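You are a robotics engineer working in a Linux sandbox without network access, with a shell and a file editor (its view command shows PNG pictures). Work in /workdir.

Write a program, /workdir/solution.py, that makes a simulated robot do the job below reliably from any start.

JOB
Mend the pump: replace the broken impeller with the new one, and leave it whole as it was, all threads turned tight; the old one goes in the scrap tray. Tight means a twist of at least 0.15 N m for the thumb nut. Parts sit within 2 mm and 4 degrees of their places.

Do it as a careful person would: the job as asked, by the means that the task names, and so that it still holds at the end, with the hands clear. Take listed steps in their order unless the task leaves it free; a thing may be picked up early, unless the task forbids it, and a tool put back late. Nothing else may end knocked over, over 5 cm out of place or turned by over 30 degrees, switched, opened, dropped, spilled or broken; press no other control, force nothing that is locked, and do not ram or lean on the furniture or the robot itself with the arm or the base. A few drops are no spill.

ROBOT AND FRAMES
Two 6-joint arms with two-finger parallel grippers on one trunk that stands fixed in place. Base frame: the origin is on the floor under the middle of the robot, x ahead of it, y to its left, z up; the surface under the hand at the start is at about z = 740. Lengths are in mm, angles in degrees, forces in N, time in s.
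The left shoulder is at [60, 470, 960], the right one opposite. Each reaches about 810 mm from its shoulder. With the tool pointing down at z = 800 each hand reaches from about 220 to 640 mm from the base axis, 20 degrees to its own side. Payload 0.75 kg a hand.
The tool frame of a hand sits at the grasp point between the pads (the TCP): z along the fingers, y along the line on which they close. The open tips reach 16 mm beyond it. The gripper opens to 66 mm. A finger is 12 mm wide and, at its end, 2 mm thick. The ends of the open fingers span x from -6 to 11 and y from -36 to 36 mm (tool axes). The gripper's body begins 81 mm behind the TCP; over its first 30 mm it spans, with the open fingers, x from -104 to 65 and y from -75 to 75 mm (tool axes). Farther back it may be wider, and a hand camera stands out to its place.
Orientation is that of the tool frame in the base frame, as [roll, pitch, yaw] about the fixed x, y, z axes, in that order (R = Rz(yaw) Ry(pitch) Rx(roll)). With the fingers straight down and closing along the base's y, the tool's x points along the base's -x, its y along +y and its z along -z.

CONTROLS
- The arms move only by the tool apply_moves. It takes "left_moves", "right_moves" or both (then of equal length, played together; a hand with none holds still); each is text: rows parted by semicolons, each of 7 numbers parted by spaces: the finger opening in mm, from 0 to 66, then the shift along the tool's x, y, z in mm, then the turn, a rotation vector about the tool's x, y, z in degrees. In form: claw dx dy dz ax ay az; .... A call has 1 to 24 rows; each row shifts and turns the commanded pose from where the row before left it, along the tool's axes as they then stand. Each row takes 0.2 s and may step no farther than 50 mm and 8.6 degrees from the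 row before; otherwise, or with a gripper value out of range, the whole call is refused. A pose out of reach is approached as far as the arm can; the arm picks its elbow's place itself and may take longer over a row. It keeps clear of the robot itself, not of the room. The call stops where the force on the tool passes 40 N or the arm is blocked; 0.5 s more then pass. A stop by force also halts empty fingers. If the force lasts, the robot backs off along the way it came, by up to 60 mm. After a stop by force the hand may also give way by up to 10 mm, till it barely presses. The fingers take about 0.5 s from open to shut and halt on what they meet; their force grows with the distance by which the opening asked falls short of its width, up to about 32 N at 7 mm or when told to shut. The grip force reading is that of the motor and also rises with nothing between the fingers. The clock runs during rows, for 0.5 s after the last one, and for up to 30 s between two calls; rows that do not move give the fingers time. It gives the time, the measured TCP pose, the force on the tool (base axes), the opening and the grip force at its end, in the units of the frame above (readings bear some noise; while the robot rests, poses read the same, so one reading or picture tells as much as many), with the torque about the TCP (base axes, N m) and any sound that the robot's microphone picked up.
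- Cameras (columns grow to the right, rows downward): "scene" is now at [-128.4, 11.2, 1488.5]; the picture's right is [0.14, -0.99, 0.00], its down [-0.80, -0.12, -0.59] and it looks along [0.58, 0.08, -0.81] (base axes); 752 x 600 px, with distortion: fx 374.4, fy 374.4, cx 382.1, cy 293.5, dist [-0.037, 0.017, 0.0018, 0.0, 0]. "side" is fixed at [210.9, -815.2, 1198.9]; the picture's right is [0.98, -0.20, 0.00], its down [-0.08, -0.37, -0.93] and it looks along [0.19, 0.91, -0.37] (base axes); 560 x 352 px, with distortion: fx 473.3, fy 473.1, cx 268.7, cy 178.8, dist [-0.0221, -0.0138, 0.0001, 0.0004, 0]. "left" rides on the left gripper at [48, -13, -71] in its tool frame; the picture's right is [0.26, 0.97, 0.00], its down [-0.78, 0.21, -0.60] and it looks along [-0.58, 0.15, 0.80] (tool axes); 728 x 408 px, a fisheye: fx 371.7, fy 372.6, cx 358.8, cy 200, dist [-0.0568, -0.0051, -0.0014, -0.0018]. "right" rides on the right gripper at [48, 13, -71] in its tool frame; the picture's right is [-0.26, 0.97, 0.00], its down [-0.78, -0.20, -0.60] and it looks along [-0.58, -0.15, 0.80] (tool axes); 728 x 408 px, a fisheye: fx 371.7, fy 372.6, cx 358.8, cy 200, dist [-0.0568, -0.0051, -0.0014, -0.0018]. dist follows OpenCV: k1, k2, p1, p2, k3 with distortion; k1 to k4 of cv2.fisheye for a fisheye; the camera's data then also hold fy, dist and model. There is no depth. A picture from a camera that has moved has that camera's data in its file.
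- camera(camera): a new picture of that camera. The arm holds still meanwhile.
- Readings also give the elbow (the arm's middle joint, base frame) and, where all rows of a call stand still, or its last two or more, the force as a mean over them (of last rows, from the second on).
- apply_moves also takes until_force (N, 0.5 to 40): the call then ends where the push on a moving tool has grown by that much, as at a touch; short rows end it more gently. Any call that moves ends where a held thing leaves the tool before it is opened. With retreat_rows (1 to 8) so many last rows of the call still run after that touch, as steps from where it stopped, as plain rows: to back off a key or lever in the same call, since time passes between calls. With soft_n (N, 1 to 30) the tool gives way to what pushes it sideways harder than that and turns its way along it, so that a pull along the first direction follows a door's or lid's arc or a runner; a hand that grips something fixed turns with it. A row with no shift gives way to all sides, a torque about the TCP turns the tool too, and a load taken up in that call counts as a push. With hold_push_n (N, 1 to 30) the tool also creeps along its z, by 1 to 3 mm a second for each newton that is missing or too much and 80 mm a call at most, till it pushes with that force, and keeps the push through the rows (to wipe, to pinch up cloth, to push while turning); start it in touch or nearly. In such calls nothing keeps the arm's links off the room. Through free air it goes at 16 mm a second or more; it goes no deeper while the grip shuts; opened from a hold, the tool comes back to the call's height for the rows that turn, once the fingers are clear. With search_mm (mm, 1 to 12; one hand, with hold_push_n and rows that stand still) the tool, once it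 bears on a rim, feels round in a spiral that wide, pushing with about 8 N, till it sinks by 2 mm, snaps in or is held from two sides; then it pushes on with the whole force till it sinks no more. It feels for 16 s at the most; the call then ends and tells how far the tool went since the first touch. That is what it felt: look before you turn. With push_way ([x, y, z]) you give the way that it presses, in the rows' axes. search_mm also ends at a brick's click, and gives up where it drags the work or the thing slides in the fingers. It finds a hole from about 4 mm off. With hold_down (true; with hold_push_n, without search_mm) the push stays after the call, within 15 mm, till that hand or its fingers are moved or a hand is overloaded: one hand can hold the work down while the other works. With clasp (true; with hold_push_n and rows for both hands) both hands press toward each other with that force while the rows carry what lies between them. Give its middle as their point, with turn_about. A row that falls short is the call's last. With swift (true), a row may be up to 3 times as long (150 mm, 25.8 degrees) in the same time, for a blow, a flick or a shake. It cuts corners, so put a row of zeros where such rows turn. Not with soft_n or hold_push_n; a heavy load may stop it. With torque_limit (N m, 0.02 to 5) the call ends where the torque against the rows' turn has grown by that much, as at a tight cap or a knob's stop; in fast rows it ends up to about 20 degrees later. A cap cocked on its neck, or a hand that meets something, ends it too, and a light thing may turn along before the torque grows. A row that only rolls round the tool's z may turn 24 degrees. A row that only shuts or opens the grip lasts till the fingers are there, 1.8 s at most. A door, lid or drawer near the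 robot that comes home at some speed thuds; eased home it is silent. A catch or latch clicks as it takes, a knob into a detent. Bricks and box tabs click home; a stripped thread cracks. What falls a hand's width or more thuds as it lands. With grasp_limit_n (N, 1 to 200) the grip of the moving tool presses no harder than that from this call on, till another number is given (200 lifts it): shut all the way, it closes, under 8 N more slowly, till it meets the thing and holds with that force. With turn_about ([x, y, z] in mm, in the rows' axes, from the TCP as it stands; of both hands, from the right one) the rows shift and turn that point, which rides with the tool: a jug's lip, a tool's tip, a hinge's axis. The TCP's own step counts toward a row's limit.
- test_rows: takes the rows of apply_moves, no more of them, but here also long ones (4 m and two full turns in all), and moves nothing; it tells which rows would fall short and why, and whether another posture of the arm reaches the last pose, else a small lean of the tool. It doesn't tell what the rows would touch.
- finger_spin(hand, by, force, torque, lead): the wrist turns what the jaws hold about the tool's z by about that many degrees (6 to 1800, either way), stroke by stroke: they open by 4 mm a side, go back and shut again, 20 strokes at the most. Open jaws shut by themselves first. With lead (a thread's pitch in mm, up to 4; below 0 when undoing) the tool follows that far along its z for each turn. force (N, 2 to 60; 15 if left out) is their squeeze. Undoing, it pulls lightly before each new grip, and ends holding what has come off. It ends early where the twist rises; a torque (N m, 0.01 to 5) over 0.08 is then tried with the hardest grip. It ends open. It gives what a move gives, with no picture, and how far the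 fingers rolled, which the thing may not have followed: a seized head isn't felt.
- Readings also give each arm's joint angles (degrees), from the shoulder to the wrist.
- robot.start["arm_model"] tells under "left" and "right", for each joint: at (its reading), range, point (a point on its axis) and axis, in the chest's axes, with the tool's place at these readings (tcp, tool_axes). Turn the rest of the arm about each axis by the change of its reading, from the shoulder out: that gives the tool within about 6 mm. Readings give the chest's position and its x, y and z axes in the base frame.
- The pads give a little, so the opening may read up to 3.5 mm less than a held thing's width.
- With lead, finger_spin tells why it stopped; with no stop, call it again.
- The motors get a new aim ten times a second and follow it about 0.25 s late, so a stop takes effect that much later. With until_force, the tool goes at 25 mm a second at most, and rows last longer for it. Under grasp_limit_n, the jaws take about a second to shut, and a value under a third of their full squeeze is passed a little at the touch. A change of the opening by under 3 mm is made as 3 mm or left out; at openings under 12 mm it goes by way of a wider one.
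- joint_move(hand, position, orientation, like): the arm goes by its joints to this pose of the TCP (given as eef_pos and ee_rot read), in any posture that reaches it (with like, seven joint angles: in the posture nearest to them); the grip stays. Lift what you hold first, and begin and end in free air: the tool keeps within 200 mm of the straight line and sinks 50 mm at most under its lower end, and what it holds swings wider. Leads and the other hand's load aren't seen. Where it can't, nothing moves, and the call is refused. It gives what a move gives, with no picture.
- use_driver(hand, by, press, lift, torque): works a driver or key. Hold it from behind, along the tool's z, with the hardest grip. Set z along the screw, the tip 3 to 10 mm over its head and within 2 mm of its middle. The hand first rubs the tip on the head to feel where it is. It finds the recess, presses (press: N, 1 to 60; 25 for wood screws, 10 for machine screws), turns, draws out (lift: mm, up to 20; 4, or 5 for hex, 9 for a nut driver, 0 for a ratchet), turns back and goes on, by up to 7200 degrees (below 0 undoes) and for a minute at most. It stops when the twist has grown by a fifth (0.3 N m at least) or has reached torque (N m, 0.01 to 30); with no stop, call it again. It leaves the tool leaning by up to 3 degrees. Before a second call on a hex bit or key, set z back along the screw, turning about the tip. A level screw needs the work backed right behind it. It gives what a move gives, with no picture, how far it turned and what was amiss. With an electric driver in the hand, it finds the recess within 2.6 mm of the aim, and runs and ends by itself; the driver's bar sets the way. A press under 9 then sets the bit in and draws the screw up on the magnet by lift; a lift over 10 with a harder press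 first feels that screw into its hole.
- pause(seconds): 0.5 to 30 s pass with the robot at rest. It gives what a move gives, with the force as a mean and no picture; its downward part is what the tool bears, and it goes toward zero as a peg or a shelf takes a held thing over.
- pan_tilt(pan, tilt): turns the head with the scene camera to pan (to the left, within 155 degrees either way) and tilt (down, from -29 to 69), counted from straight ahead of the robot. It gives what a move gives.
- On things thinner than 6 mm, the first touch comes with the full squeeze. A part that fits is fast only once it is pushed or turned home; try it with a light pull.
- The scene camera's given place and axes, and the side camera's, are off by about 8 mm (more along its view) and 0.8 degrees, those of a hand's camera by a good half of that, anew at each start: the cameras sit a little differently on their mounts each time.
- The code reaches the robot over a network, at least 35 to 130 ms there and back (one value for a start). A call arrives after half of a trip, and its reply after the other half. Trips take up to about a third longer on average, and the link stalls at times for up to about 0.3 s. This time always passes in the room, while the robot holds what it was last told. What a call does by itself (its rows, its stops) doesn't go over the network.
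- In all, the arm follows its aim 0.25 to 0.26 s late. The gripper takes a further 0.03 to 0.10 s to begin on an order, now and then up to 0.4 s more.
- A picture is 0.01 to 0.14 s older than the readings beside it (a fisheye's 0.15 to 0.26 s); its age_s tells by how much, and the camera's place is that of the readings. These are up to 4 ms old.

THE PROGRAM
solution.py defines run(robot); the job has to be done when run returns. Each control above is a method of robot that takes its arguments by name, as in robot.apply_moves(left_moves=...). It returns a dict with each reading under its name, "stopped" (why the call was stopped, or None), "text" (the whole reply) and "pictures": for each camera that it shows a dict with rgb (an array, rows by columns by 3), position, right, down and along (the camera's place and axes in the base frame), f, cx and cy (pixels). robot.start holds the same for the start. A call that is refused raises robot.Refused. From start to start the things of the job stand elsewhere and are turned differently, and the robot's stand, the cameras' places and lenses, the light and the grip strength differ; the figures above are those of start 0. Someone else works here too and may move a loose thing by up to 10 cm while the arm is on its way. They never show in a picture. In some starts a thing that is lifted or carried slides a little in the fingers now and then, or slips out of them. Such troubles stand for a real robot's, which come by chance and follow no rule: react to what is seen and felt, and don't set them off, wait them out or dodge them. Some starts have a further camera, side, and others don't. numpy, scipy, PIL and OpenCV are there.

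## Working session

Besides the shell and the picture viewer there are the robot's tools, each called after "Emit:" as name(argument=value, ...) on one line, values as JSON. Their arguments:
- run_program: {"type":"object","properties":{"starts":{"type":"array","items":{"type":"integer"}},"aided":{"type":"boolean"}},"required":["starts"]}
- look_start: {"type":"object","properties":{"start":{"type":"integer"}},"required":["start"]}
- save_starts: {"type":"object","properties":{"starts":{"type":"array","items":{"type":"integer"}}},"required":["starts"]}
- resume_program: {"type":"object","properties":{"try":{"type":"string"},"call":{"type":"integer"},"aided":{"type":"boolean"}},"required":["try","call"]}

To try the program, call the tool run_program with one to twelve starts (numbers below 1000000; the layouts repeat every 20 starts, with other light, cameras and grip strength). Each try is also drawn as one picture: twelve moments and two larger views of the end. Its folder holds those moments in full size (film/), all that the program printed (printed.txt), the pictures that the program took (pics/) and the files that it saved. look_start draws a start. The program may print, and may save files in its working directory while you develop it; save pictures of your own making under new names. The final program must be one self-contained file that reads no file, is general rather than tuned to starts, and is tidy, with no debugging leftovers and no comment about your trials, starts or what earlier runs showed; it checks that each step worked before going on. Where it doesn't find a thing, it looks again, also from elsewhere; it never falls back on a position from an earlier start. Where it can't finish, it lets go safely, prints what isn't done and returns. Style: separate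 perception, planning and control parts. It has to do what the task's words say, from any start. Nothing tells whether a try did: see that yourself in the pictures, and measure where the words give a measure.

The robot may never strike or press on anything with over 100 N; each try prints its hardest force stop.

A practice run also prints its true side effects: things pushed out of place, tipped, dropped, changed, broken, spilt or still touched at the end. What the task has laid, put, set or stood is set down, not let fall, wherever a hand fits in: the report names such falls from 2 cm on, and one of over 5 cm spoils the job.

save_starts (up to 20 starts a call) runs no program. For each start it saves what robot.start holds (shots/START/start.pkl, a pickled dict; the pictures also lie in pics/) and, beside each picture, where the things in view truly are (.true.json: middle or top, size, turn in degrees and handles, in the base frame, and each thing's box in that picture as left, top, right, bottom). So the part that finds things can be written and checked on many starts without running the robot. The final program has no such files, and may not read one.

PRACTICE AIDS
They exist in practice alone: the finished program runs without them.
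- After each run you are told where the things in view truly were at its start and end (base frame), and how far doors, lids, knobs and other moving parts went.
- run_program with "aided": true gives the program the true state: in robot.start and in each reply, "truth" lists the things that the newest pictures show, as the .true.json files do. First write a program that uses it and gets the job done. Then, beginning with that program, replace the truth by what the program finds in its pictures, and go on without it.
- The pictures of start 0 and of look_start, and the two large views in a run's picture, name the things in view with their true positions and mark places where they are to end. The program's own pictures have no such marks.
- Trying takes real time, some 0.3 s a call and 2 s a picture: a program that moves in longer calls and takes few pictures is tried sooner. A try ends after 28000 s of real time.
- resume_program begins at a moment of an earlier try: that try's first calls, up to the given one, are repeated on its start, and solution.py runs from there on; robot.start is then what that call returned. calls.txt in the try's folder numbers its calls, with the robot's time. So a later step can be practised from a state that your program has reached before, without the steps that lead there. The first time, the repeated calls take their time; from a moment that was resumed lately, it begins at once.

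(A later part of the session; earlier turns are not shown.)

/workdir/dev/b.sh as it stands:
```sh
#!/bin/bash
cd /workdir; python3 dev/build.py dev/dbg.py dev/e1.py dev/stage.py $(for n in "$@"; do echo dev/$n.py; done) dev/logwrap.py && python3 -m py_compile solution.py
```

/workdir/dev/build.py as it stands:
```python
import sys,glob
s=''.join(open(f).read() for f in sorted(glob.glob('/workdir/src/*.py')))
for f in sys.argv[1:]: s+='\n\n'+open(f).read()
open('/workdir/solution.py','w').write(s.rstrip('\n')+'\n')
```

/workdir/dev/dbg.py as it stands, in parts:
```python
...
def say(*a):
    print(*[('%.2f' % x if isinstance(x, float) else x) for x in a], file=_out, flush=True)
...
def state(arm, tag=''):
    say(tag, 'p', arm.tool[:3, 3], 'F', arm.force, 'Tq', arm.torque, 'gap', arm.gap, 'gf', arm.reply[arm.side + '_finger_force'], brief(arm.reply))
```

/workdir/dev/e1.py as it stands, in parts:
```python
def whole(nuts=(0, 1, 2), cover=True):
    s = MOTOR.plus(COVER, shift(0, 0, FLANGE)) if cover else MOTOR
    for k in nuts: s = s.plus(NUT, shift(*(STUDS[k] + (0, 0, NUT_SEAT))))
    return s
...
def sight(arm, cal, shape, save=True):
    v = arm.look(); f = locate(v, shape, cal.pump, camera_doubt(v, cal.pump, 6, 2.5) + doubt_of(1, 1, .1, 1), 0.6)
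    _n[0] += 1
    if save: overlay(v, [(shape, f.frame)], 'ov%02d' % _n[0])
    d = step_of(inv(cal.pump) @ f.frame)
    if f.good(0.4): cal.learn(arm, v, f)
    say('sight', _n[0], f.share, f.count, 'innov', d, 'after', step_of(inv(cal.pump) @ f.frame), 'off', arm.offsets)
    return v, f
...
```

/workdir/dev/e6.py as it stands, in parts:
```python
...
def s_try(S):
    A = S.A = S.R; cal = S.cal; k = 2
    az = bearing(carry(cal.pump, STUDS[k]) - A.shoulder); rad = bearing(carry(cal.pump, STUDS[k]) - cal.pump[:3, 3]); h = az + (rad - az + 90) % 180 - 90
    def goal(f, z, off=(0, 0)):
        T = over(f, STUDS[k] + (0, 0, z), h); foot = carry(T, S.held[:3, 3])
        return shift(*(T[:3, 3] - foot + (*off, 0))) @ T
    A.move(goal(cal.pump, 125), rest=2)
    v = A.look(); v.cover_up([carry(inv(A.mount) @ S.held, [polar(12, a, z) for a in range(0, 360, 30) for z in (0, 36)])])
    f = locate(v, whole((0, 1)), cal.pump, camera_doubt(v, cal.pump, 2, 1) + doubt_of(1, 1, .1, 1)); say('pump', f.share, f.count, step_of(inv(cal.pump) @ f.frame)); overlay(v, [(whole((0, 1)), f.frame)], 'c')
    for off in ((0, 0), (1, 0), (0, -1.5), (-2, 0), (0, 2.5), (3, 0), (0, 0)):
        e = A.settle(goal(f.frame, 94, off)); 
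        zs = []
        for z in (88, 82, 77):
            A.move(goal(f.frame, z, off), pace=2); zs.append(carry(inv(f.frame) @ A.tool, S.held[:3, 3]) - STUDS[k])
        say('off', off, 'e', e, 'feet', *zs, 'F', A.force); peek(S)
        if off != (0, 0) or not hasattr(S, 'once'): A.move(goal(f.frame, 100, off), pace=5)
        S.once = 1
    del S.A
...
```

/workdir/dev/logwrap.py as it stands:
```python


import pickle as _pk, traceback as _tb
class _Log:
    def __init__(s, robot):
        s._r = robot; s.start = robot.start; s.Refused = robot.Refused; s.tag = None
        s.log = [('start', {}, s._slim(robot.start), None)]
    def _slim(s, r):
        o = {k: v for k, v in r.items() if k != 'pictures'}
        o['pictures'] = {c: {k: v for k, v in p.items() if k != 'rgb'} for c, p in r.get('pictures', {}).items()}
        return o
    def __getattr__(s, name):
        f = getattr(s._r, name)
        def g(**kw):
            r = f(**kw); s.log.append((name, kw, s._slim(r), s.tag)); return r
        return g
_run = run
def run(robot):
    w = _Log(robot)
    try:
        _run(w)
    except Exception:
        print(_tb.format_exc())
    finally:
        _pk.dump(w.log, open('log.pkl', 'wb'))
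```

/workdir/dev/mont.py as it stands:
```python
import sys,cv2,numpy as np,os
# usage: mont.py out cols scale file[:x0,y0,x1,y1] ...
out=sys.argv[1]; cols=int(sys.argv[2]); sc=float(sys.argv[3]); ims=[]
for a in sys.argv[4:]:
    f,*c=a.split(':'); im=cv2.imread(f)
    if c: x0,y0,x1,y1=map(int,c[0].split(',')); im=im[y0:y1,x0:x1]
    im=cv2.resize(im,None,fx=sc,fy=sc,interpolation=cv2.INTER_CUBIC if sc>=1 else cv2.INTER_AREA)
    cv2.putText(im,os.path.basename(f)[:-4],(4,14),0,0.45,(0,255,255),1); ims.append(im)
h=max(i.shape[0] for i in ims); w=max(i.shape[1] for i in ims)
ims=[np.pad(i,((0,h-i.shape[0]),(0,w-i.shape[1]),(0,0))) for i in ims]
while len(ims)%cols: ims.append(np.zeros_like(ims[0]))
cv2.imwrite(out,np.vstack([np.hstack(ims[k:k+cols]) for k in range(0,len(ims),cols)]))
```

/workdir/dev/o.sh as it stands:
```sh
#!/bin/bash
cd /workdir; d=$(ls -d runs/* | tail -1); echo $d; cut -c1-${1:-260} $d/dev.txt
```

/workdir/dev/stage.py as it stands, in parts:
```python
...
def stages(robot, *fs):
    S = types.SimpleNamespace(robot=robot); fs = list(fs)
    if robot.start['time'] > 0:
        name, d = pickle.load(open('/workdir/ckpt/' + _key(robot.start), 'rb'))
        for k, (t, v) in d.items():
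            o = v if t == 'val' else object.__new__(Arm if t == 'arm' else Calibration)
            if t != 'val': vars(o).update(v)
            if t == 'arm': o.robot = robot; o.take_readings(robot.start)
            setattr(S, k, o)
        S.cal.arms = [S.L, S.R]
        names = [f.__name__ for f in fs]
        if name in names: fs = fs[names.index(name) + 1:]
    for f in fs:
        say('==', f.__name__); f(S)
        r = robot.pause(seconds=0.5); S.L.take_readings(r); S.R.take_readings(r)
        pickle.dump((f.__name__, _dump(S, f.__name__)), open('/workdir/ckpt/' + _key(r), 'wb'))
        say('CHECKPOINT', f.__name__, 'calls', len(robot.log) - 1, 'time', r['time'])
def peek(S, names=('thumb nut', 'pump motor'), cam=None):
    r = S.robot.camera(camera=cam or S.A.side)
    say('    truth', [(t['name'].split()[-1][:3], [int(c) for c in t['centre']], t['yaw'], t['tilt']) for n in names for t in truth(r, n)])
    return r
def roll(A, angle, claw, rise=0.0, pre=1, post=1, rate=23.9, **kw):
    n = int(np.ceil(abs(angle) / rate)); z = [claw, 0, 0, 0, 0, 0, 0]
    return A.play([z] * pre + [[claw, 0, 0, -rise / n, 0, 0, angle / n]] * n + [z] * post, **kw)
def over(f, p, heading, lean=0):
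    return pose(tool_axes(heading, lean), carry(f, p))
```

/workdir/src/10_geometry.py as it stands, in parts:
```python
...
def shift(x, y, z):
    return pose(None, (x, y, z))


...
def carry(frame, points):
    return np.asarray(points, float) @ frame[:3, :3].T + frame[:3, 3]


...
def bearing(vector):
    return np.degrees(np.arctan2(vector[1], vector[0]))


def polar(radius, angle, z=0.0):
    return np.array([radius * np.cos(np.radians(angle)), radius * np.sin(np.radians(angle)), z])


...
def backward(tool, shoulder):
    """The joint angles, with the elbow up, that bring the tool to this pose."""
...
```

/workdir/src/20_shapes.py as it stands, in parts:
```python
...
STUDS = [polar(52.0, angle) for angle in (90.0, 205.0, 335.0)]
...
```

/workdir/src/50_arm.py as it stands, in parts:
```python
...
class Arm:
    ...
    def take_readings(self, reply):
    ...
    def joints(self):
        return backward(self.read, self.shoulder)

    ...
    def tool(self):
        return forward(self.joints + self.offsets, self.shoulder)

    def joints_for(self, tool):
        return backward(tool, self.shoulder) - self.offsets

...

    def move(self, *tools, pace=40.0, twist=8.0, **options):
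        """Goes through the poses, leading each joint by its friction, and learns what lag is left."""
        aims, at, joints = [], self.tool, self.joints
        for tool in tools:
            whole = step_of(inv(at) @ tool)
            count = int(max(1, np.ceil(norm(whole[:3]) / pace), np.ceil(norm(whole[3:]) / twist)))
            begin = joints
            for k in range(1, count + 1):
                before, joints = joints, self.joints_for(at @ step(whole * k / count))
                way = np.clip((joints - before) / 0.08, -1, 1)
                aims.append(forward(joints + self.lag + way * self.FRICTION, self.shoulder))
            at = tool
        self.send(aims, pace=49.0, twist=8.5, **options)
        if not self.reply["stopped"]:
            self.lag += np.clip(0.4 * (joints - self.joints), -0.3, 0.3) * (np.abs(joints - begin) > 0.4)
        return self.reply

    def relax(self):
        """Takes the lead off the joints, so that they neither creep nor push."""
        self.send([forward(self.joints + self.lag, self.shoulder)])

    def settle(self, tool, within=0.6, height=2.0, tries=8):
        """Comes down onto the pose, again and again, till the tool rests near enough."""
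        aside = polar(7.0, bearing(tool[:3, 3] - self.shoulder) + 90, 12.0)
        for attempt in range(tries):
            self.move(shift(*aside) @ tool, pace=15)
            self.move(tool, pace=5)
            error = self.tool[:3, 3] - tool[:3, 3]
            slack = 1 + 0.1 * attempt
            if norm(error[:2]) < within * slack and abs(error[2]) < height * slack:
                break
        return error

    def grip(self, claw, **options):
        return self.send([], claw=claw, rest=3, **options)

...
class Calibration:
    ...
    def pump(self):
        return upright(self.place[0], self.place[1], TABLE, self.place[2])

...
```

Emit:
resume_program(try="010_start0", call=58, aided=true)

```text
start 0: the program ran to its end; ended at 118 s after 0 calls; force stops 0; side effects: none; picture: runs/011_start0/film.png
truly, at the start (base frame, mm): pump motor middle [335.0, 4.0, 784.0], turned -74.0 degrees; pump cover middle [347.0, 5.0, 835.0], turned -74.0 degrees; new impeller middle [309.0, 265.0, 757.0], turned 24.0 degrees; thumb nut middle [385.0, 18.0, 831.0], turned -74.0 degrees; thumb nut middle [301.0, 43.0, 831.0], turned -74.0 degrees; thumb nut middle [327.0, -47.0, 831.0], turned -74.0 degrees; broken impeller middle [334.0, 5.0, 822.0], turned -74.0 degrees; scrap tray top [509.0, -221.0, 744.0], turned 78.0 degrees; brown parts board middle [379.0, 228.0, 749.0], turned -91.0 degrees; scrap tray middle [509.0, -221.0, 755.0], turned -102.0 degrees; folded work shorts middle [412.0, 537.0, 764.0], turned -89.0 degrees; folded work shorts middle [402.0, 532.0, 748.0], turned -91.0 degrees; blue work shorts middle [714.0, 286.0, 774.0], its own corners (two of the hem, then the upper outer ends) [[668.0, 296.0, 741.0], [677.0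, 167.0, 741.0], [781.0, 168.0, 745.0], [807.0, 316.0, 742.0]], the middle of its top edge [734.0, 211.0, 741.0], 18% lying open; black plug middle [310.0, -418.0, 770.0], turned -90.0 degrees; green plug middle [348.0, -418.0, 770.0], turned -90.0 degrees
truly, at the end (base frame, mm): pump motor middle [335.0, 4.0, 784.0], turned -74.0 degrees; pump cover middle [347.0, 5.0, 835.0], turned -74.0 degrees; new impeller middle [309.0, 265.0, 757.0], turned 24.0 degrees; thumb nut middle [385.0, 18.0, 831.0], turned -74.0 degrees; thumb nut middle [301.0, 43.0, 831.0], turned -74.0 degrees; thumb nut middle [330.0, -171.0, 758.0], turned -53.0 degrees; scrap tray top [509.0, -221.0, 744.0], turned 78.0 degrees; scrap tray middle [509.0, -221.0, 755.0], turned -102.0 degrees; black plug middle [310.0, -418.0, 770.0], turned -90.0 degrees; green plug middle [348.0, -418.0, 770.0], turned -90.0 degrees; brown plug middle [386.0, -418.0, 770.0], turned -90.0 degrees; blue plug middle [424.0, -418.0, 770.0], turned -90.0 degrees; brown parts board middle [379.0, 228.0, 749.0], turned -91.0 degrees; folded work shorts middle [412.0, 537.0, 764.0], turned -89.0 degrees; folded work shorts middle [402.0, 532.0, 748.0], turned -91.0 degrees; pump leaflet middle [718.0, -102.0, 873.0], turned -90.0 degrees
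Traceback (most recent call last):
  File "solution.py", line 815, in run
    _run(w)
    ~~~~^^^
  File "solution.py", line 792, in run
    def run(robot): stages(robot, s_setup, s_nut2, s_pick, s_try)
                    ~~~~~~^^^^^^^^^^^^^^^^^^^^^^^^^^^^^^^^^^^^^^^
  File "solution.py", line 704, in stages
    name, d = pickle.load(open('/workdir/ckpt/' + _key(robot.start), 'rb'))
                          ~~~~^^^^^^^^^^^^^^^^^^^^^^^^^^^^^^^^^^^^^^^^^^^^
FileNotFoundError: [Errno 2] No such file or directory: '/workdir/ckpt/118.40_351.2_-177.8'
```

```bash
cd /workdir && dev/o.sh
```

```text
runs/011_start0
```

```bash
cd /workdir && ls ckpt; sed -i "s|^def _key(r): .*|def _key(r): return '%.1f_%.0f' % (r['time'], r['left_eef_pos'][2] + r['right_eef_pos'][2])|; s|name, d = pickle.load(open('/workdir/ckpt/' + _key(robot.start), 'rb'))|name, d = pickle.load(open(max(glob.glob('/workdir/ckpt/%.1f*' % robot.start['time']), key=os.path.getmtime), 'rb'))|" dev/stage.py; dev/b.sh e5 e6
```

```text
118.40_351.3_-177.8
18.10_351.2_-9.3
```

Emit:
resume_program(try="010_start0", call=58, aided=true)

```text
start 0: the program ran to its end; ended at 257 s after 133 calls; force stops 0; side effects: pump nut is still touched; picture: runs/012_start0/film.png
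truly, at the start (base frame, mm): pump motor middle [335.0, 4.0, 784.0], turned -74.0 degrees; pump cover middle [347.0, 5.0, 835.0], turned -74.0 degrees; new impeller middle [309.0, 265.0, 757.0], turned 24.0 degrees; thumb nut middle [385.0, 18.0, 831.0], turned -74.0 degrees; thumb nut middle [301.0, 43.0, 831.0], turned -74.0 degrees; thumb nut middle [327.0, -47.0, 831.0], turned -74.0 degrees; broken impeller middle [334.0, 5.0, 822.0], turned -74.0 degrees; scrap tray top [509.0, -221.0, 744.0], turned 78.0 degrees; brown parts board middle [379.0, 228.0, 749.0], turned -91.0 degrees; scrap tray middle [509.0, -221.0, 755.0], turned -102.0 degrees; folded work shorts middle [412.0, 537.0, 764.0], turned -89.0 degrees; folded work shorts middle [402.0, 532.0, 748.0], turned -91.0 degrees; blue work shorts middle [714.0, 286.0, 774.0], its own corners (two of the hem, then the upper outer ends) [[668.0, 296.0, 741.0], [677.0, 167.0, 741.0], [781.0, 168.0, 745.0], [807.0, 316.0, 742.0]], the middle of its top edge [734.0, 211.0, 741.0], 18% lying open; black plug middle [310.0, -418.0, 770.0], turned -90.0 degrees; green plug middle [348.0, -418.0, 770.0], turned -90.0 degrees
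truly, at the end (base frame, mm): pump motor middle [334.0, 2.0, 784.0], turned -75.0 degrees; pump cover middle [346.0, 3.0, 835.0], turned -75.0 degrees; new impeller middle [309.0, 265.0, 757.0], turned 24.0 degrees; thumb nut middle [384.0, 16.0, 831.0], turned -75.0 degrees; thumb nut middle [300.0, 42.0, 831.0], turned -75.0 degrees; thumb nut middle [326.0, -47.0, 837.0], turned -20.0 degrees; scrap tray top [509.0, -221.0, 744.0], turned 78.0 degrees; scrap tray middle [509.0, -221.0, 755.0], turned -102.0 degrees; brown parts board middle [379.0, 228.0, 749.0], turned -91.0 degrees; folded work shorts middle [412.0, 537.0, 764.0], turned -89.0 degrees; folded work shorts middle [402.0, 532.0, 748.0], turned -91.0 degrees; black plug middle [310.0, -418.0, 770.0], turned -90.0 degrees; green plug middle [348.0, -418.0, 770.0], turned -90.0 degrees; brown plug middle [386.0, -418.0, 770.0], turned -90.0 degrees; pump leaflet middle [718.0, -102.0, 873.0], turned -90.0 degrees; blue plug middle [424.0, -418.0, 770.0], turned -90.0 degrees
```

```bash
cd /workdir && dev/o.sh
```

```text
runs/012_start0
== s_pick
nut 0.66 61 [ 329.2  -169.63  739.75    0.01    0.02    0.  ]
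settle [-0.16 -0.2   1.13]
grip p [ 329.45 -169.43  782.95] F [ 1.8  2.6 -0.4] Tq [ 0.03 -0.02  0.06] gap 22.40 gf 16.70 time: 130.6
in hand 0.76 42 [-0.09 -0.12 -0.56 -0.09  0.3  -0.  ] sd [0.26 0.22 0.5  0.44 0.4  0.01]
    truth [('nut', [385, 18, 831], -74.0, 0), ('nut', [301, 43, 831], -74.0, 0), ('nut', [327, -175, 884], -53.0, 1), ('mot', [335, 4, 784], -74.0, 0)]
tool [ 326.47 -172.31  908.19   72.91 -163.95    0.27] nut [ 325.83 -173.13  864.7    -0.75    0.7     0.54]
CHECKPOINT s_pick calls 16 time 134.30
== s_try
pump 0.88 148 [ 0.14 -0.02  0.25  0.03 -0.09 -0.12]
off (0, 0) e [ 0.36 -0.   -0.03] feet [ 0.57 -0.01 88.9 ] [ 0.05  0.37 84.83] [ 0.55 -0.27 76.46] F [-0.1  1.1  6.3]
    truth [('nut', [385, 18, 831], -74.0, 0), ('nut', [301, 43, 831], -74.0, 0), ('nut', [326, -47, 836], -20.0, 0), ('mot', [335, 4, 784], -74.0, 0)]
off (1, 0) e [-0.34  1.17  3.6 ] feet [-0.55  0.83 89.43] [ 0.23  0.18 84.72] [ 0.44  0.01 76.37] F [-1.8 -2.4  5.3]
    truth [('nut', [385, 18, 831], -74.0, 0), ('nut', [301, 43, 831], -74.0, 0), ('nut', [327, -47, 836], -20.0, 0), ('mot', [335, 4, 784], -74.0, 0)]
off (0, -1.5) e [-0.76  1.66  3.77] feet [ 0.16 -0.43 90.31] [ 0.53 -0.34 85.23] [ 0.38 -0.13 78.78] F [-0.1  0.7  2.6]
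    truth [('nut', [385, 18, 831], -74.0, 0), ('nut', [301, 43, 831], -74.0, 0), ('nut', [326, -48, 836], -20.0, 0), ('mot', [335, 4, 784], -74.0, 0)]
off (-2, 0) e [0.13 0.64 2.26] feet [-1.96 -1.15 89.74] [-2.47 -0.87 88.36] [-5.5   1.35 86.98] F [ 0.6  4.4 12.5]
    truth [('nut', [384, 16, 831], -75.0, 0), ('nut', [300, 42, 831], -75.0, 0), ('nut', [325, -44, 845], -20.0, 6), ('mot', [334, 2, 784], -75.0, 0)]
off (0, 2.5) e [-0.94  1.08  0.81] feet [-3.46  0.32 88.95] [-3.73  0.74 86.28] [-1.96 -0.08 79.38] F [-3.2 -4.1  5.8]
    truth [('nut', [384, 16, 831], -75.0, 0), ('nut', [300, 42, 831], -75.0, 0), ('nut', [325, -47, 837], -21.0, 8), ('mot', [334, 2, 784], -75.0, 0)]
off (3, 0) e [0.19 1.41 3.61] feet [-0.39  3.63 91.44] [-1.23  4.32 88.79] [-3.61  6.34 88.09] F [ 1.8  3.9 13.7]
    truth [('nut', [384, 16, 831], -75.0, 0), ('nut', [300, 42, 831], -75.0, 0), ('nut', [330, -45, 845], -21.0, 11), ('mot', [334, 2, 784], -75.0, 0)]
off (0, 0) e [-0.15  0.06  0.98] feet [-0.58  0.72 90.52] [-1.2   1.26 88.56] [-1.99  0.51 79.7 ] F [1.3 3.3 8.7]
    truth [('nut', [384, 16, 831], -75.0, 0), ('nut', [300, 42, 831], -75.0, 0), ('nut', [326, -47, 837], -20.0, 8), ('mot', [334, 2, 784], -75.0, 0)]
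CHECKPOINT s_try calls 133 time 256.90
```

```bash
cd /workdir && d=runs/012_start0; ls $d/pics/*.png | head -20; python3 dev/mont.py view/a.png 2 1 $d/a.jpg:400,0,1100,500 $d/b.jpg:400,0,1100,500 $d/c.jpg:300,0,1000,500 $(ls $d/pics/*right.png | sed -n '9p')
```

```text
runs/012_start0/pics/078_right.png
runs/012_start0/pics/092_right.png
runs/012_start0/pics/093_right.png
runs/012_start0/pics/096_right.png
runs/012_start0/pics/103_right.png
runs/012_start0/pics/127_right.png
runs/012_start0/pics/150_right.png
runs/012_start0/pics/167_right.png
runs/012_start0/pics/189_right.png
runs/012_start0/pics/212_right.png
runs/012_start0/pics/222_right.png
```

View /workdir/view/a.png

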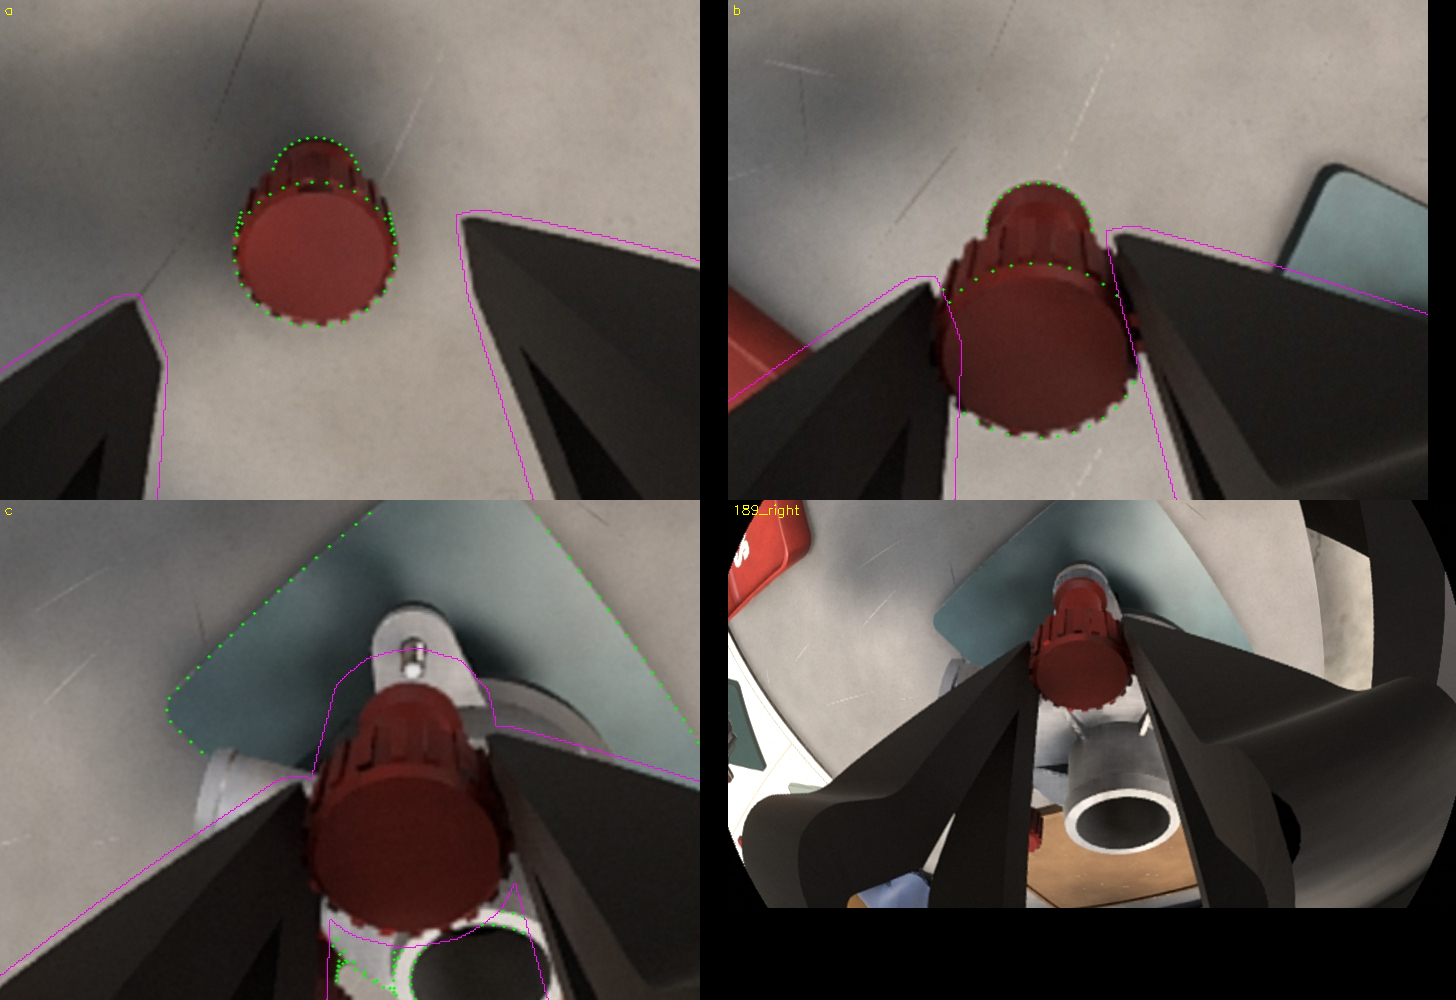

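```bash
cd /workdir && tail -3 runs/012_start0/calls.txt; python3 - <<'E'
s=open('src/50_arm.py').read()
a=s.index('    def settle(self'); b=s.index('    def grip(self')
s=s[:a]+'''    def settle(self, tool, within=0.6, height=2.0, tries=10):
        """Comes down onto the pose, again and again, till the tool rests near enough."""
        aside = polar(7.0, bearing(tool[:3, 3] - self.shoulder) + 90, 12.0)
        wanted, trim = self.joints_for(tool), np.zeros(6)
        for attempt in range(tries):
            self.move(shift(*aside) @ tool, pace=15, learn=attempt == 0)
            self.move(tool, pace=5, trim=trim, learn=False)
            error = self.tool[:3, 3] - tool[:3, 3]
            slack = 1 + 0.08 * attempt
            if norm(error[:2]) < within * slack and abs(error[2]) < height * slack:
                break
            trim += np.clip(wanted - self.joints, -1.0, 1.0) / min(1 + 0.5 * attempt, 2.5)
        return np.r_[error, attempt]

'''+s[b:]
s=s.replace("def move(self, *tools, pace=40.0, twist=8.0, **options):","def move(self, *tools, pace=40.0, twist=8.0, trim=0.0, learn=True, **options):")
s=s.replace("joints + self.lag + way * self.FRICTION","joints + self.lag + trim + way * self.FRICTION").replace('if not self.reply["stopped"]:\n            self.lag','if learn and not self.reply["stopped"]:\n            self.lag')
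open('src/50_arm.py','w').write(s)
E
cat > dev/e7.py <<'E'
def s_screw(S):
    A = S.A = S.R; cal = S.cal; k = 2
    A.relax(); A.grip(36); peek(S); A.move(shift(0, 0, 25) @ A.tool, pace=10, rest=2)
    v, f = sight(A, cal, whole((0, 1)), False)
    az = bearing(carry(cal.pump, STUDS[k]) - A.shoulder); rad = bearing(carry(cal.pump, STUDS[k]) - cal.pump[:3, 3]); h = az + (rad - az + 90) % 180 - 90
    say('settle', A.settle(over(f.frame, STUDS[k] + (0, 0, 119), h))); A.relax()
    roll(A, -160 - A.joints[5], 34)
    for i in range(6):
        roll(A, 320, 0, rise=-0.7, grasp_limit_n=12); state(A, 'turned %d' % i); peek(S)
        roll(A, -320, 34)
    del S.A
def s_tight(S):
    A = S.A = S.R
    A.grip(0, grasp_limit_n=12); state(A, 'grip')
    for i in range(14):
        j = A.joints[5]
        if j > 120: roll(A, -160 - j, 34); A.grip(0); state(A, 'regrip')
        roll(A, 60, 0, pre=0, post=2, rate=15, torque_limit=0.3); state(A, 'j5 %.1f' % A.joints[5]); peek(S)
    del S.A
def run(robot): stages(robot, s_setup, s_nut2, s_pick, s_try, s_screw, s_tight)
E
dev/b.sh e5 e6 e7
```

```text
189 255.7 s apply_moves
190 255.8 s camera
191 256.9 s pause
```

Emit:
resume_program(try="012_start0", call=191, aided=true)

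```text
start 0: the program ran to its end; ended at 257 s after 0 calls; force stops 0; side effects: pump nut is still touched; picture: runs/013_start0/film.png
truly, at the start (base frame, mm): pump motor middle [335.0, 4.0, 784.0], turned -74.0 degrees; pump cover middle [347.0, 5.0, 835.0], turned -74.0 degrees; new impeller middle [309.0, 265.0, 757.0], turned 24.0 degrees; thumb nut middle [385.0, 18.0, 831.0], turned -74.0 degrees; thumb nut middle [301.0, 43.0, 831.0], turned -74.0 degrees; thumb nut middle [327.0, -47.0, 831.0], turned -74.0 degrees; broken impeller middle [334.0, 5.0, 822.0], turned -74.0 degrees; scrap tray top [509.0, -221.0, 744.0], turned 78.0 degrees; brown parts board middle [379.0, 228.0, 749.0], turned -91.0 degrees; scrap tray middle [509.0, -221.0, 755.0], turned -102.0 degrees; folded work shorts middle [412.0, 537.0, 764.0], turned -89.0 degrees; folded work shorts middle [402.0, 532.0, 748.0], turned -91.0 degrees; blue work shorts middle [714.0, 286.0, 774.0], its own corners (two of the hem, then the upper outer ends) [[668.0, 296.0, 741.0], [677.0, 167.0, 741.0], [781.0, 168.0, 745.0], [807.0, 316.0, 742.0]], the middle of its top edge [734.0, 211.0, 741.0], 18% lying open; black plug middle [310.0, -418.0, 770.0], turned -90.0 degrees; green plug middle [348.0, -418.0, 770.0], turned -90.0 degrees
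truly, at the end (base frame, mm): pump motor middle [332.0, 1.0, 784.0], turned -75.0 degrees; pump cover middle [345.0, 2.0, 835.0], turned -75.0 degrees; new impeller middle [309.0, 265.0, 757.0], turned 24.0 degrees; thumb nut middle [383.0, 14.0, 831.0], turned -75.0 degrees; thumb nut middle [299.0, 41.0, 831.0], turned -75.0 degrees; thumb nut middle [326.0, -47.0, 845.0], turned -21.0 degrees; scrap tray top [509.0, -221.0, 744.0], turned 78.0 degrees; scrap tray middle [509.0, -221.0, 755.0], turned -102.0 degrees; brown parts board middle [379.0, 228.0, 749.0], turned -91.0 degrees; folded work shorts middle [412.0, 537.0, 764.0], turned -89.0 degrees; folded work shorts middle [402.0, 532.0, 748.0], turned -91.0 degrees; black plug middle [310.0, -418.0, 770.0], turned -90.0 degrees; green plug middle [348.0, -418.0, 770.0], turned -90.0 degrees; brown plug middle [386.0, -418.0, 770.0], turned -90.0 degrees; pump leaflet middle [718.0, -102.0, 873.0], turned -90.0 degrees; blue plug middle [424.0, -418.0, 770.0], turned -90.0 degrees
Traceback (most recent call last):
  File "solution.py", line 839, in run
    _run(w)
    ~~~~^^^
  File "solution.py", line 816, in run
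    def run(robot): stages(robot, s_setup, s_nut2, s_pick, s_try, s_screw, s_tight)
                    ~~~~~~^^^^^^^^^^^^^^^^^^^^^^^^^^^^^^^^^^^^^^^^^^^^^^^^^^^^^^^^^
  File "solution.py", line 706, in stages
    name, d = pickle.load(open(max(glob.glob('/workdir/ckpt/%.1f*' % robot.start['time']), key=os.path.getmtime), 'rb'))
                               ~~~^^^^^^^^^^^^^^^^^^^^^^^^^^^^^^^^^^^^^^^^^^^^^^^^^^^^^^^^^^^^^^^^^^^^^^^^^^^^^^
ValueError: max() iterable argument is empty
```

```bash
cd /workdir && dev/o.sh | sed "s/truth \[('nut'[^)]*), ('nut'[^)]*), /  /"
```

```text
runs/013_start0
```

```bash
cd /workdir && python3 - <<'E'
s=open('dev/stage.py').read()
s=s.replace("max(glob.glob('/workdir/ckpt/%.1f*' % robot.start['time']), key=os.path.getmtime)","max([f for f in glob.glob('/workdir/ckpt/*') if abs(float(os.path.basename(f).split('_')[0]) - robot.start['time']) < 2.5], key=os.path.getmtime)")
open('dev/stage.py','w').write(s)
s=open('dev/e6.py').read()
s=s.replace("for off in ((0, 0), (1, 0), (0, -1.5), (-2, 0), (0, 2.5), (3, 0), (0, 0)):","for off in ((0, 0),):").replace("if off != (0, 0) or not hasattr(S, 'once'): A.move(goal(f.frame, 100, off), pace=5)","")
open('dev/e6.py','w').write(s)
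E
dev/b.sh e5 e6 e7
```

```text
(no output)
```

Emit:
resume_program(try="012_start0", call=74, aided=true)

```text
start 0: the program ran to its end; ended at 254 s after 73 calls; force stops 0; side effects: pump nut is still touched; picture: runs/014_start0/film.png
truly, at the start (base frame, mm): pump motor middle [335.0, 4.0, 784.0], turned -74.0 degrees; pump cover middle [347.0, 5.0, 835.0], turned -74.0 degrees; new impeller middle [309.0, 265.0, 757.0], turned 24.0 degrees; thumb nut middle [385.0, 18.0, 831.0], turned -74.0 degrees; thumb nut middle [301.0, 43.0, 831.0], turned -74.0 degrees; thumb nut middle [327.0, -47.0, 831.0], turned -74.0 degrees; broken impeller middle [334.0, 5.0, 822.0], turned -74.0 degrees; scrap tray top [509.0, -221.0, 744.0], turned 78.0 degrees; brown parts board middle [379.0, 228.0, 749.0], turned -91.0 degrees; scrap tray middle [509.0, -221.0, 755.0], turned -102.0 degrees; folded work shorts middle [412.0, 537.0, 764.0], turned -89.0 degrees; folded work shorts middle [402.0, 532.0, 748.0], turned -91.0 degrees; blue work shorts middle [714.0, 286.0, 774.0], its own corners (two of the hem, then the upper outer ends) [[668.0, 296.0, 741.0], [677.0, 167.0, 741.0], [781.0, 168.0, 745.0], [807.0, 316.0, 742.0]], the middle of its top edge [734.0, 211.0, 741.0], 18% lying open; black plug middle [310.0, -418.0, 770.0], turned -90.0 degrees; green plug middle [348.0, -418.0, 770.0], turned -90.0 degrees
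truly, at the end (base frame, mm): pump motor middle [337.0, 5.0, 784.0], turned -74.0 degrees; pump cover middle [349.0, 7.0, 835.0], turned -74.0 degrees; new impeller middle [309.0, 265.0, 757.0], turned 24.0 degrees; thumb nut middle [387.0, 20.0, 831.0], turned -74.0 degrees; thumb nut middle [303.0, 45.0, 831.0], turned -74.0 degrees; thumb nut middle [329.0, -46.0, 831.0], turned -48.0 degrees; scrap tray top [509.0, -221.0, 744.0], turned 78.0 degrees; scrap tray middle [509.0, -221.0, 755.0], turned -102.0 degrees; brown parts board middle [379.0, 228.0, 749.0], turned -91.0 degrees; folded work shorts middle [412.0, 537.0, 764.0], turned -89.0 degrees; folded work shorts middle [402.0, 532.0, 748.0], turned -91.0 degrees; black plug middle [310.0, -418.0, 770.0], turned -90.0 degrees; green plug middle [348.0, -418.0, 770.0], turned -90.0 degrees; brown plug middle [386.0, -418.0, 770.0], turned -90.0 degrees; blue plug middle [424.0, -418.0, 770.0], turned -90.0 degrees; pump leaflet middle [718.0, -102.0, 873.0], turned -90.0 degrees
```

```bash
cd /workdir && dev/o.sh | sed "s/truth \[('nut'[^)]*), ('nut'[^)]*), /  /"
```

```text
runs/014_start0
== s_try
pump 0.88 144 [ 0.63 -0.26  0.21  0.02 -0.33 -0.15]
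off (0, 0) e [-0.32  0.04 -0.31  0.  ] feet [-0.36  0.27 89.63] [-0.02  0.41 81.97] [-0.14  0.13 77.49] F [ 1.4 -0.1  3.4]
      ('nut', [326, -47, 837], -20.0, 0), ('mot', [335, 4, 784], -74.0, 0)]
CHECKPOINT s_try calls 9 time 143.50
== s_screw
      ('nut', [326, -47, 836], -20.0, 0), ('mot', [335, 4, 784], -74.0, 0)]
sight 1 0.78 272 innov [ 0.37 -0.25  0.33  0.05 -0.03 -0.21] after [ 0.26 -0.16  0.25  0.04 -0.03 -0.15] off [-0.15 -0.91  1.28  1.84 -1.94 -0.6 ]
settle [ 0.17 -0.03  0.05  1.  ]
turned 0 p [325.45 -44.63 858.33] F [-0.1 -0.8  0. ] Tq [0.1 0.1 0. ] gap 22.80 gf 9.30 time: 159.5
      ('nut', [326, -47, 835], 22.0, 0), ('mot', [335, 4, 784], -74.0, 0)]
turned 1 p [325.36 -44.94 857.53] F [2.3 4.1 2.1] Tq [-0.03  0.16  0.11] gap 22.80 gf 9.70 time: 168.1
      ('nut', [326, -47, 834], 62.0, 0), ('mot', [335, 4, 784], -74.0, 0)]
turned 2 p [325.35 -45.15 857.02] F [-1.7 -5.3  0. ] Tq [0.06 0.1  0.1 ] gap 22.80 gf 9.30 time: 176.7
      ('nut', [326, -47, 834], 103.0, 0), ('mot', [335, 4, 784], -74.0, 0)]
turned 3 p [325.16 -44.66 856.24] F [1.7 1.9 3.2] Tq [-0.13  0.18  0.09] gap 22.80 gf 9.60 time: 186.2
      ('nut', [326, -47, 833], 144.0, 0), ('mot', [335, 4, 784], -74.0, 0)]
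turned 4 p [325.28 -43.96 855.17] F [-2.2 -3.9  0.2] Tq [0.03 0.04 0.14] gap 22.80 gf 10.10 time: 195.7
      ('nut', [326, -47, 832], -176.0, 0), ('mot', [335, 4, 784], -74.0, 0)]
turned 5 p [325.48 -44.38 853.67] F [1.3 0.6 0.2] Tq [-0.04  0.12  0.11] gap 22.80 gf 9.20 time: 204.7
      ('nut', [326, -47, 831], -135.0, 0), ('mot', [335, 4, 784], -74.0, 0)]
CHECKPOINT s_screw calls 39 time 210.20
== s_tight
grip p [325.56 -45.26 853.73] F [-0.8 -2.2  0.8] Tq [0.03 0.17 0.02] gap 22.80 gf 9.80 time: 212.2
j5 -100.3 p [325.66 -45.37 853.64] F [-3.  -6.1 -0.1] Tq [-0.04 -0.09  0.17] gap 22.80 gf 9.70 time: 214.0
      ('nut', [326, -47, 831], 166.0, 0), ('mot', [335, 4, 784], -74.0, 0)]
j5 -40.4 p [325.46 -45.47 853.54] F [-1.9 -4.8  2.4] Tq [-0.08 -0.01  0.17] gap 22.80 gf 9.00 time: 215.9
      ('nut', [326, -47, 831], 106.0, 0), ('mot', [335, 4, 784], -74.0, 0)]
j5 19.9 p [325.37 -45.36 853.34] F [0.9 1.4 3. ] Tq [-0.09  0.15  0.12] gap 22.80 gf 9.90 time: 217.8
      ('nut', [326, -47, 831], 46.0, 0), ('mot', [335, 4, 784], -74.0, 0)]
j5 79.8 p [325.37 -45.26 853.24] F [-1.6 -2.8  0.5] Tq [-0.04  0.06  0.18] gap 22.80 gf 10.10 time: 219.8
      ('nut', [326, -47, 831], -14.0, 0), ('mot', [335, 4, 784], -74.0, 0)]
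j5 139.8 p [325.57 -45.36 853.24] F [0.8 0.8 2.1] Tq [ 0.01 -0.01  0.23] gap 22.80 gf 9.60 time: 222.2
      ('nut', [326, -47, 831], -43.0, 0), ('mot', [335, 4, 784], -74.0, 0)]
regrip p [325.17 -45.27 852.35] F [-1.3 -2.   0.2] Tq [0.07 0.08 0.03] gap 22.80 gf 9.90 time: 227.9
j5 -100.3 p [325.67 -45.57 851.95] F [2.2 1.8 1.4] Tq [-0.14 -0.01  0.25] gap 22.80 gf 10.20 time: 230.9
      ('nut', [326, -47, 831], -45.0, 0), ('mot', [335, 4, 784], -74.0, 0)]
j5 -40.1 p [325.26 -46.27 852.13] F [ 1.8 -1.3  2.2] Tq [-0.12  0.05  0.24] gap 22.80 gf 9.80 time: 232.7
      ('nut', [326, -47, 831], -46.0, 0), ('mot', [335, 4, 784], -74.0, 0)]
j5 19.9 p [324.98 -45.37 852.36] F [-2.  -4.   0.3] Tq [0.14 0.01 0.23] gap 22.80 gf 9.70 time: 234.6
      ('nut', [326, -47, 831], -47.0, 0), ('mot', [335, 4, 784], -74.0, 0)]
j5 79.6 p [323.17 -44.67 852.36] F [-0.9 -2.1  0.5] Tq [-0.06  0.09  0.22] gap 22.80 gf 9.70 time: 236.5
      ('nut', [326, -47, 831], -48.0, 0), ('mot', [335, 4, 784], -74.0, 0)]
j5 140.0 p [322.72 -37.42 853.03] F [4.6 8.8 0.1] Tq [-0.05  0.22  0.21] gap 19.50 gf 9.00 time: 238.4
      ('nut', [326, -49, 831], -49.0, 0), ('mot', [334, 3, 784], -75.0, 0)]
regrip p [326.79 -44.76 852.78] F [-0.3 -1.3  0.1] Tq [ 0.04 -0.16 -0.14] gap 22.80 gf 9.20 time: 244.6
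j5 -99.8 p [334.61 -50.52 852.61] F [ 3.6 -1.1  2.3] Tq [0.07 0.03 0.18] gap 18.50 gf 9.40 time: 247.2
      ('nut', [326, -49, 831], -49.0, 0), ('mot', [334, 3, 784], -75.0, 0)]
j5 -39.9 p [332.53 -61.45 851.05] F [ -1.8 -11.   10.8] Tq [-0.04  0.2   0.2 ] gap 2.70 gf 4.00 time: 249.1
      ('nut', [328, -47, 831], -48.0, 0), ('mot', [336, 5, 784], -74.0, 0)]
j5 -36.2 p [331.11 -61.66 851.33] F [-1.3 -2.8  1. ] Tq [ 0.06 -0.04 -0.1 ] gap 0.00 gf 24.90 time: 250.2; stopped in row 1 (right hand): the held thing left the tool; the commanded pose is now the measured one
      ('nut', [329, -46, 831], -48.0, 0), ('mot', [337, 5, 784], -74.0, 0)]
j5 23.0 p [324.45 -63.25 851.34] F [-3.3 -2.2  6.8] Tq [-0.14  0.15  0.13] gap 0.00 gf 24.70 time: 252.9
      ('nut', [329, -46, 831], -48.0, 0), ('mot', [337, 5, 784], -74.0, 0)]
CHECKPOINT s_tight calls 73 time 254.10
```

```bash
cd /workdir
python3 - <<'E'
s=open('dev/e7.py').read()
a=s.index('def s_tight'); b=s.index('def run')
s=s[:a]+'''def s_tight(S):
    A = S.A = S.R
    def tq(tag):
        t = [A.torque[2]] + [A.take_readings(S.robot.pause(seconds=0.5))[A.side + '_torque'][2] for _ in range(3)]
        say(tag, 'j5 %.1f' % A.joints[5], 'aim %.1f' % backward(A.aim, A.shoulder)[5], 'tq', np.array(t), 'gap', A.gap); peek(S)
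    A.grip(0, grasp_limit_n=18); state(A, 'grip')
    roll(A, 100, 0, pre=0, torque_limit=0.08); state(A, 'free'); tq('free')
    roll(A, 220, 0, pre=0, torque_limit=0.08); state(A, 'seat'); tq('seat')
    A.grip(34); A.grip(0, grasp_limit_n=200); state(A, 'hard'); tq('hard')
    for i in range(6):
        roll(A, 1.0, 0, pre=0, post=0); tq('step')
    roll(A, 15, 0, pre=0, post=0, rate=1.5, torque_limit=0.3); state(A, 'slow'); tq('slow')
    A.grip(34); roll(A, -20, 34); A.grip(0); tq('regrip')
    for i in range(8):
        roll(A, -1.0, 0, pre=0, post=0); tq('undo')
    del S.A
'''+s[b:]
open('dev/e7.py','w').write(s)
E
dev/b.sh e5 e6 e7
```

```text
(no output)
```

Emit:
resume_program(try="014_start0", call=122, aided=true)

```text
start 0: the program ran to its end; ended at 220 s after 0 calls; force stops 0; side effects: pump nut is still touched; picture: runs/015_start0/film.png
truly, at the start (base frame, mm): pump motor middle [335.0, 4.0, 784.0], turned -74.0 degrees; pump cover middle [347.0, 5.0, 835.0], turned -74.0 degrees; new impeller middle [309.0, 265.0, 757.0], turned 24.0 degrees; thumb nut middle [385.0, 18.0, 831.0], turned -74.0 degrees; thumb nut middle [301.0, 43.0, 831.0], turned -74.0 degrees; thumb nut middle [327.0, -47.0, 831.0], turned -74.0 degrees; broken impeller middle [334.0, 5.0, 822.0], turned -74.0 degrees; scrap tray top [509.0, -221.0, 744.0], turned 78.0 degrees; brown parts board middle [379.0, 228.0, 749.0], turned -91.0 degrees; scrap tray middle [509.0, -221.0, 755.0], turned -102.0 degrees; folded work shorts middle [412.0, 537.0, 764.0], turned -89.0 degrees; folded work shorts middle [402.0, 532.0, 748.0], turned -91.0 degrees; blue work shorts middle [714.0, 286.0, 774.0], its own corners (two of the hem, then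 the upper outer ends) [[668.0, 296.0, 741.0], [677.0, 167.0, 741.0], [781.0, 168.0, 745.0], [807.0, 316.0, 742.0]], the middle of its top edge [734.0, 211.0, 741.0], 18% lying open; black plug middle [310.0, -418.0, 770.0], turned -90.0 degrees; green plug middle [348.0, -418.0, 770.0], turned -90.0 degrees
truly, at the end (base frame, mm): pump motor middle [335.0, 4.0, 784.0], turned -74.0 degrees; pump cover middle [347.0, 5.0, 835.0], turned -74.0 degrees; new impeller middle [309.0, 265.0, 757.0], turned 24.0 degrees; thumb nut middle [385.0, 18.0, 831.0], turned -74.0 degrees; thumb nut middle [301.0, 43.0, 831.0], turned -74.0 degrees; thumb nut middle [326.0, -47.0, 831.0], turned -14.0 degrees; scrap tray top [509.0, -221.0, 744.0], turned 78.0 degrees; scrap tray middle [509.0, -221.0, 755.0], turned -102.0 degrees; brown parts board middle [379.0, 228.0, 749.0], turned -91.0 degrees; folded work shorts middle [412.0, 537.0, 764.0], turned -89.0 degrees; folded work shorts middle [402.0, 532.0, 748.0], turned -91.0 degrees; black plug middle [310.0, -418.0, 770.0], turned -90.0 degrees; green plug middle [348.0, -418.0, 770.0], turned -90.0 degrees; brown plug middle [386.0, -418.0, 770.0], turned -90.0 degrees; blue plug middle [424.0, -418.0, 770.0], turned -90.0 degrees; pump leaflet middle [718.0, -102.0, 873.0], turned -90.0 degrees
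Traceback (most recent call last):
  File "solution.py", line 847, in run
    _run(w)
    ~~~~^^^
  File "solution.py", line 824, in run
    def run(robot): stages(robot, s_setup, s_nut2, s_pick, s_try, s_screw, s_tight)
                    ~~~~~~^^^^^^^^^^^^^^^^^^^^^^^^^^^^^^^^^^^^^^^^^^^^^^^^^^^^^^^^^
  File "solution.py", line 706, in stages
    name, d = pickle.load(open(max([f for f in glob.glob('/workdir/ckpt/*') if abs(float(os.path.basename(f).split('_')[0]) - robot.start['time']) < 2.5], key=os.path.getmtime), 'rb'))
                               ~~~^^^^^^^^^^^^^^^^^^^^^^^^^^^^^^^^^^^^^^^^^^^^^^^^^^^^^^^^^^^^^^^^^^^^^^^^^^^^^^^^^^^^^^^^^^^^^^^^^^^^^^^^^^^^^^^^^^^^^^^^^^^^^^^^^^^^^^^^^^^^^^
ValueError: max() iterable argument is empty
```

```bash
cd /workdir && dev/o.sh | sed "s/truth \[('nut'[^)]*), ('nut'[^)]*), /  /"
```

```text
runs/015_start0
```

```bash
cd /workdir && sed -n '72,78p;118,126p' runs/014_start0/calls.txt; ls ckpt; wc -l runs/014_start0/calls.txt
```

```text
72 133.1 s camera
73 133.2 s camera
74 134.3 s pause
75 136.2 s apply_moves
76 136.3 s camera
77 137.4 s apply_moves
78 138.6 s apply_moves
118 216.0 s camera
119 217.8 s apply_moves
120 217.8 s camera
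121 219.8 s apply_moves
122 219.9 s camera
123 222.2 s apply_moves
124 222.3 s camera
125 225.9 s apply_moves
126 227.9 s apply_moves
118.40_351.3_-177.8
134.3_1913
143.5_1863
18.10_351.2_-9.3
210.2_1856
254.1_1854
256.9_1866
147 runs/014_start0/calls.txt
```

```bash
cd /workdir && python3 - <<'E'
s=open('dev/stage.py').read()
s=s.replace("    for f in fs:\n","    base = getattr(S, 'calls', 0)\n    for f in fs:\n").replace("        pickle.dump((f.__name__","        S.calls = base + len(robot.log) - 1\n        pickle.dump((f.__name__").replace("'calls', len(robot.log) - 1,","'calls', S.calls,")
open('dev/stage.py','w').write(s)
E
dev/b.sh e5 e6 e7
```

```text
(no output)
```

Emit:
resume_program(try="014_start0", call=113, aided=true)

```text
start 0: the program ran to its end; ended at 305 s after 100 calls; force stops 0; side effects: pump nut is still touched; picture: runs/016_start0/film.png
truly, at the start (base frame, mm): pump motor middle [335.0, 4.0, 784.0], turned -74.0 degrees; pump cover middle [347.0, 5.0, 835.0], turned -74.0 degrees; new impeller middle [309.0, 265.0, 757.0], turned 24.0 degrees; thumb nut middle [385.0, 18.0, 831.0], turned -74.0 degrees; thumb nut middle [301.0, 43.0, 831.0], turned -74.0 degrees; thumb nut middle [327.0, -47.0, 831.0], turned -74.0 degrees; broken impeller middle [334.0, 5.0, 822.0], turned -74.0 degrees; scrap tray top [509.0, -221.0, 744.0], turned 78.0 degrees; brown parts board middle [379.0, 228.0, 749.0], turned -91.0 degrees; scrap tray middle [509.0, -221.0, 755.0], turned -102.0 degrees; folded work shorts middle [412.0, 537.0, 764.0], turned -89.0 degrees; folded work shorts middle [402.0, 532.0, 748.0], turned -91.0 degrees; blue work shorts middle [714.0, 286.0, 774.0], its own corners (two of the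 hem, then the upper outer ends) [[668.0, 296.0, 741.0], [677.0, 167.0, 741.0], [781.0, 168.0, 745.0], [807.0, 316.0, 742.0]], the middle of its top edge [734.0, 211.0, 741.0], 18% lying open; black plug middle [310.0, -418.0, 770.0], turned -90.0 degrees; green plug middle [348.0, -418.0, 770.0], turned -90.0 degrees
truly, at the end (base frame, mm): pump motor middle [335.0, 4.0, 784.0], turned -74.0 degrees; pump cover middle [347.0, 5.0, 835.0], turned -74.0 degrees; new impeller middle [309.0, 265.0, 757.0], turned 24.0 degrees; thumb nut middle [385.0, 18.0, 831.0], turned -74.0 degrees; thumb nut middle [301.0, 43.0, 831.0], turned -74.0 degrees; thumb nut middle [326.0, -48.0, 831.0], turned -57.0 degrees; broken impeller middle [333.0, 4.0, 822.0], turned -74.0 degrees; scrap tray top [509.0, -221.0, 744.0], turned 78.0 degrees; scrap tray middle [509.0, -221.0, 755.0], turned -102.0 degrees; brown parts board middle [379.0, 228.0, 749.0], turned -91.0 degrees; folded work shorts middle [412.0, 537.0, 764.0], turned -89.0 degrees; folded work shorts middle [402.0, 532.0, 748.0], turned -91.0 degrees; black plug middle [310.0, -418.0, 770.0], turned -90.0 degrees; green plug middle [348.0, -418.0, 770.0], turned -90.0 degrees; brown plug middle [386.0, -418.0, 770.0], turned -90.0 degrees; blue plug middle [424.0, -418.0, 770.0], turned -90.0 degrees
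```

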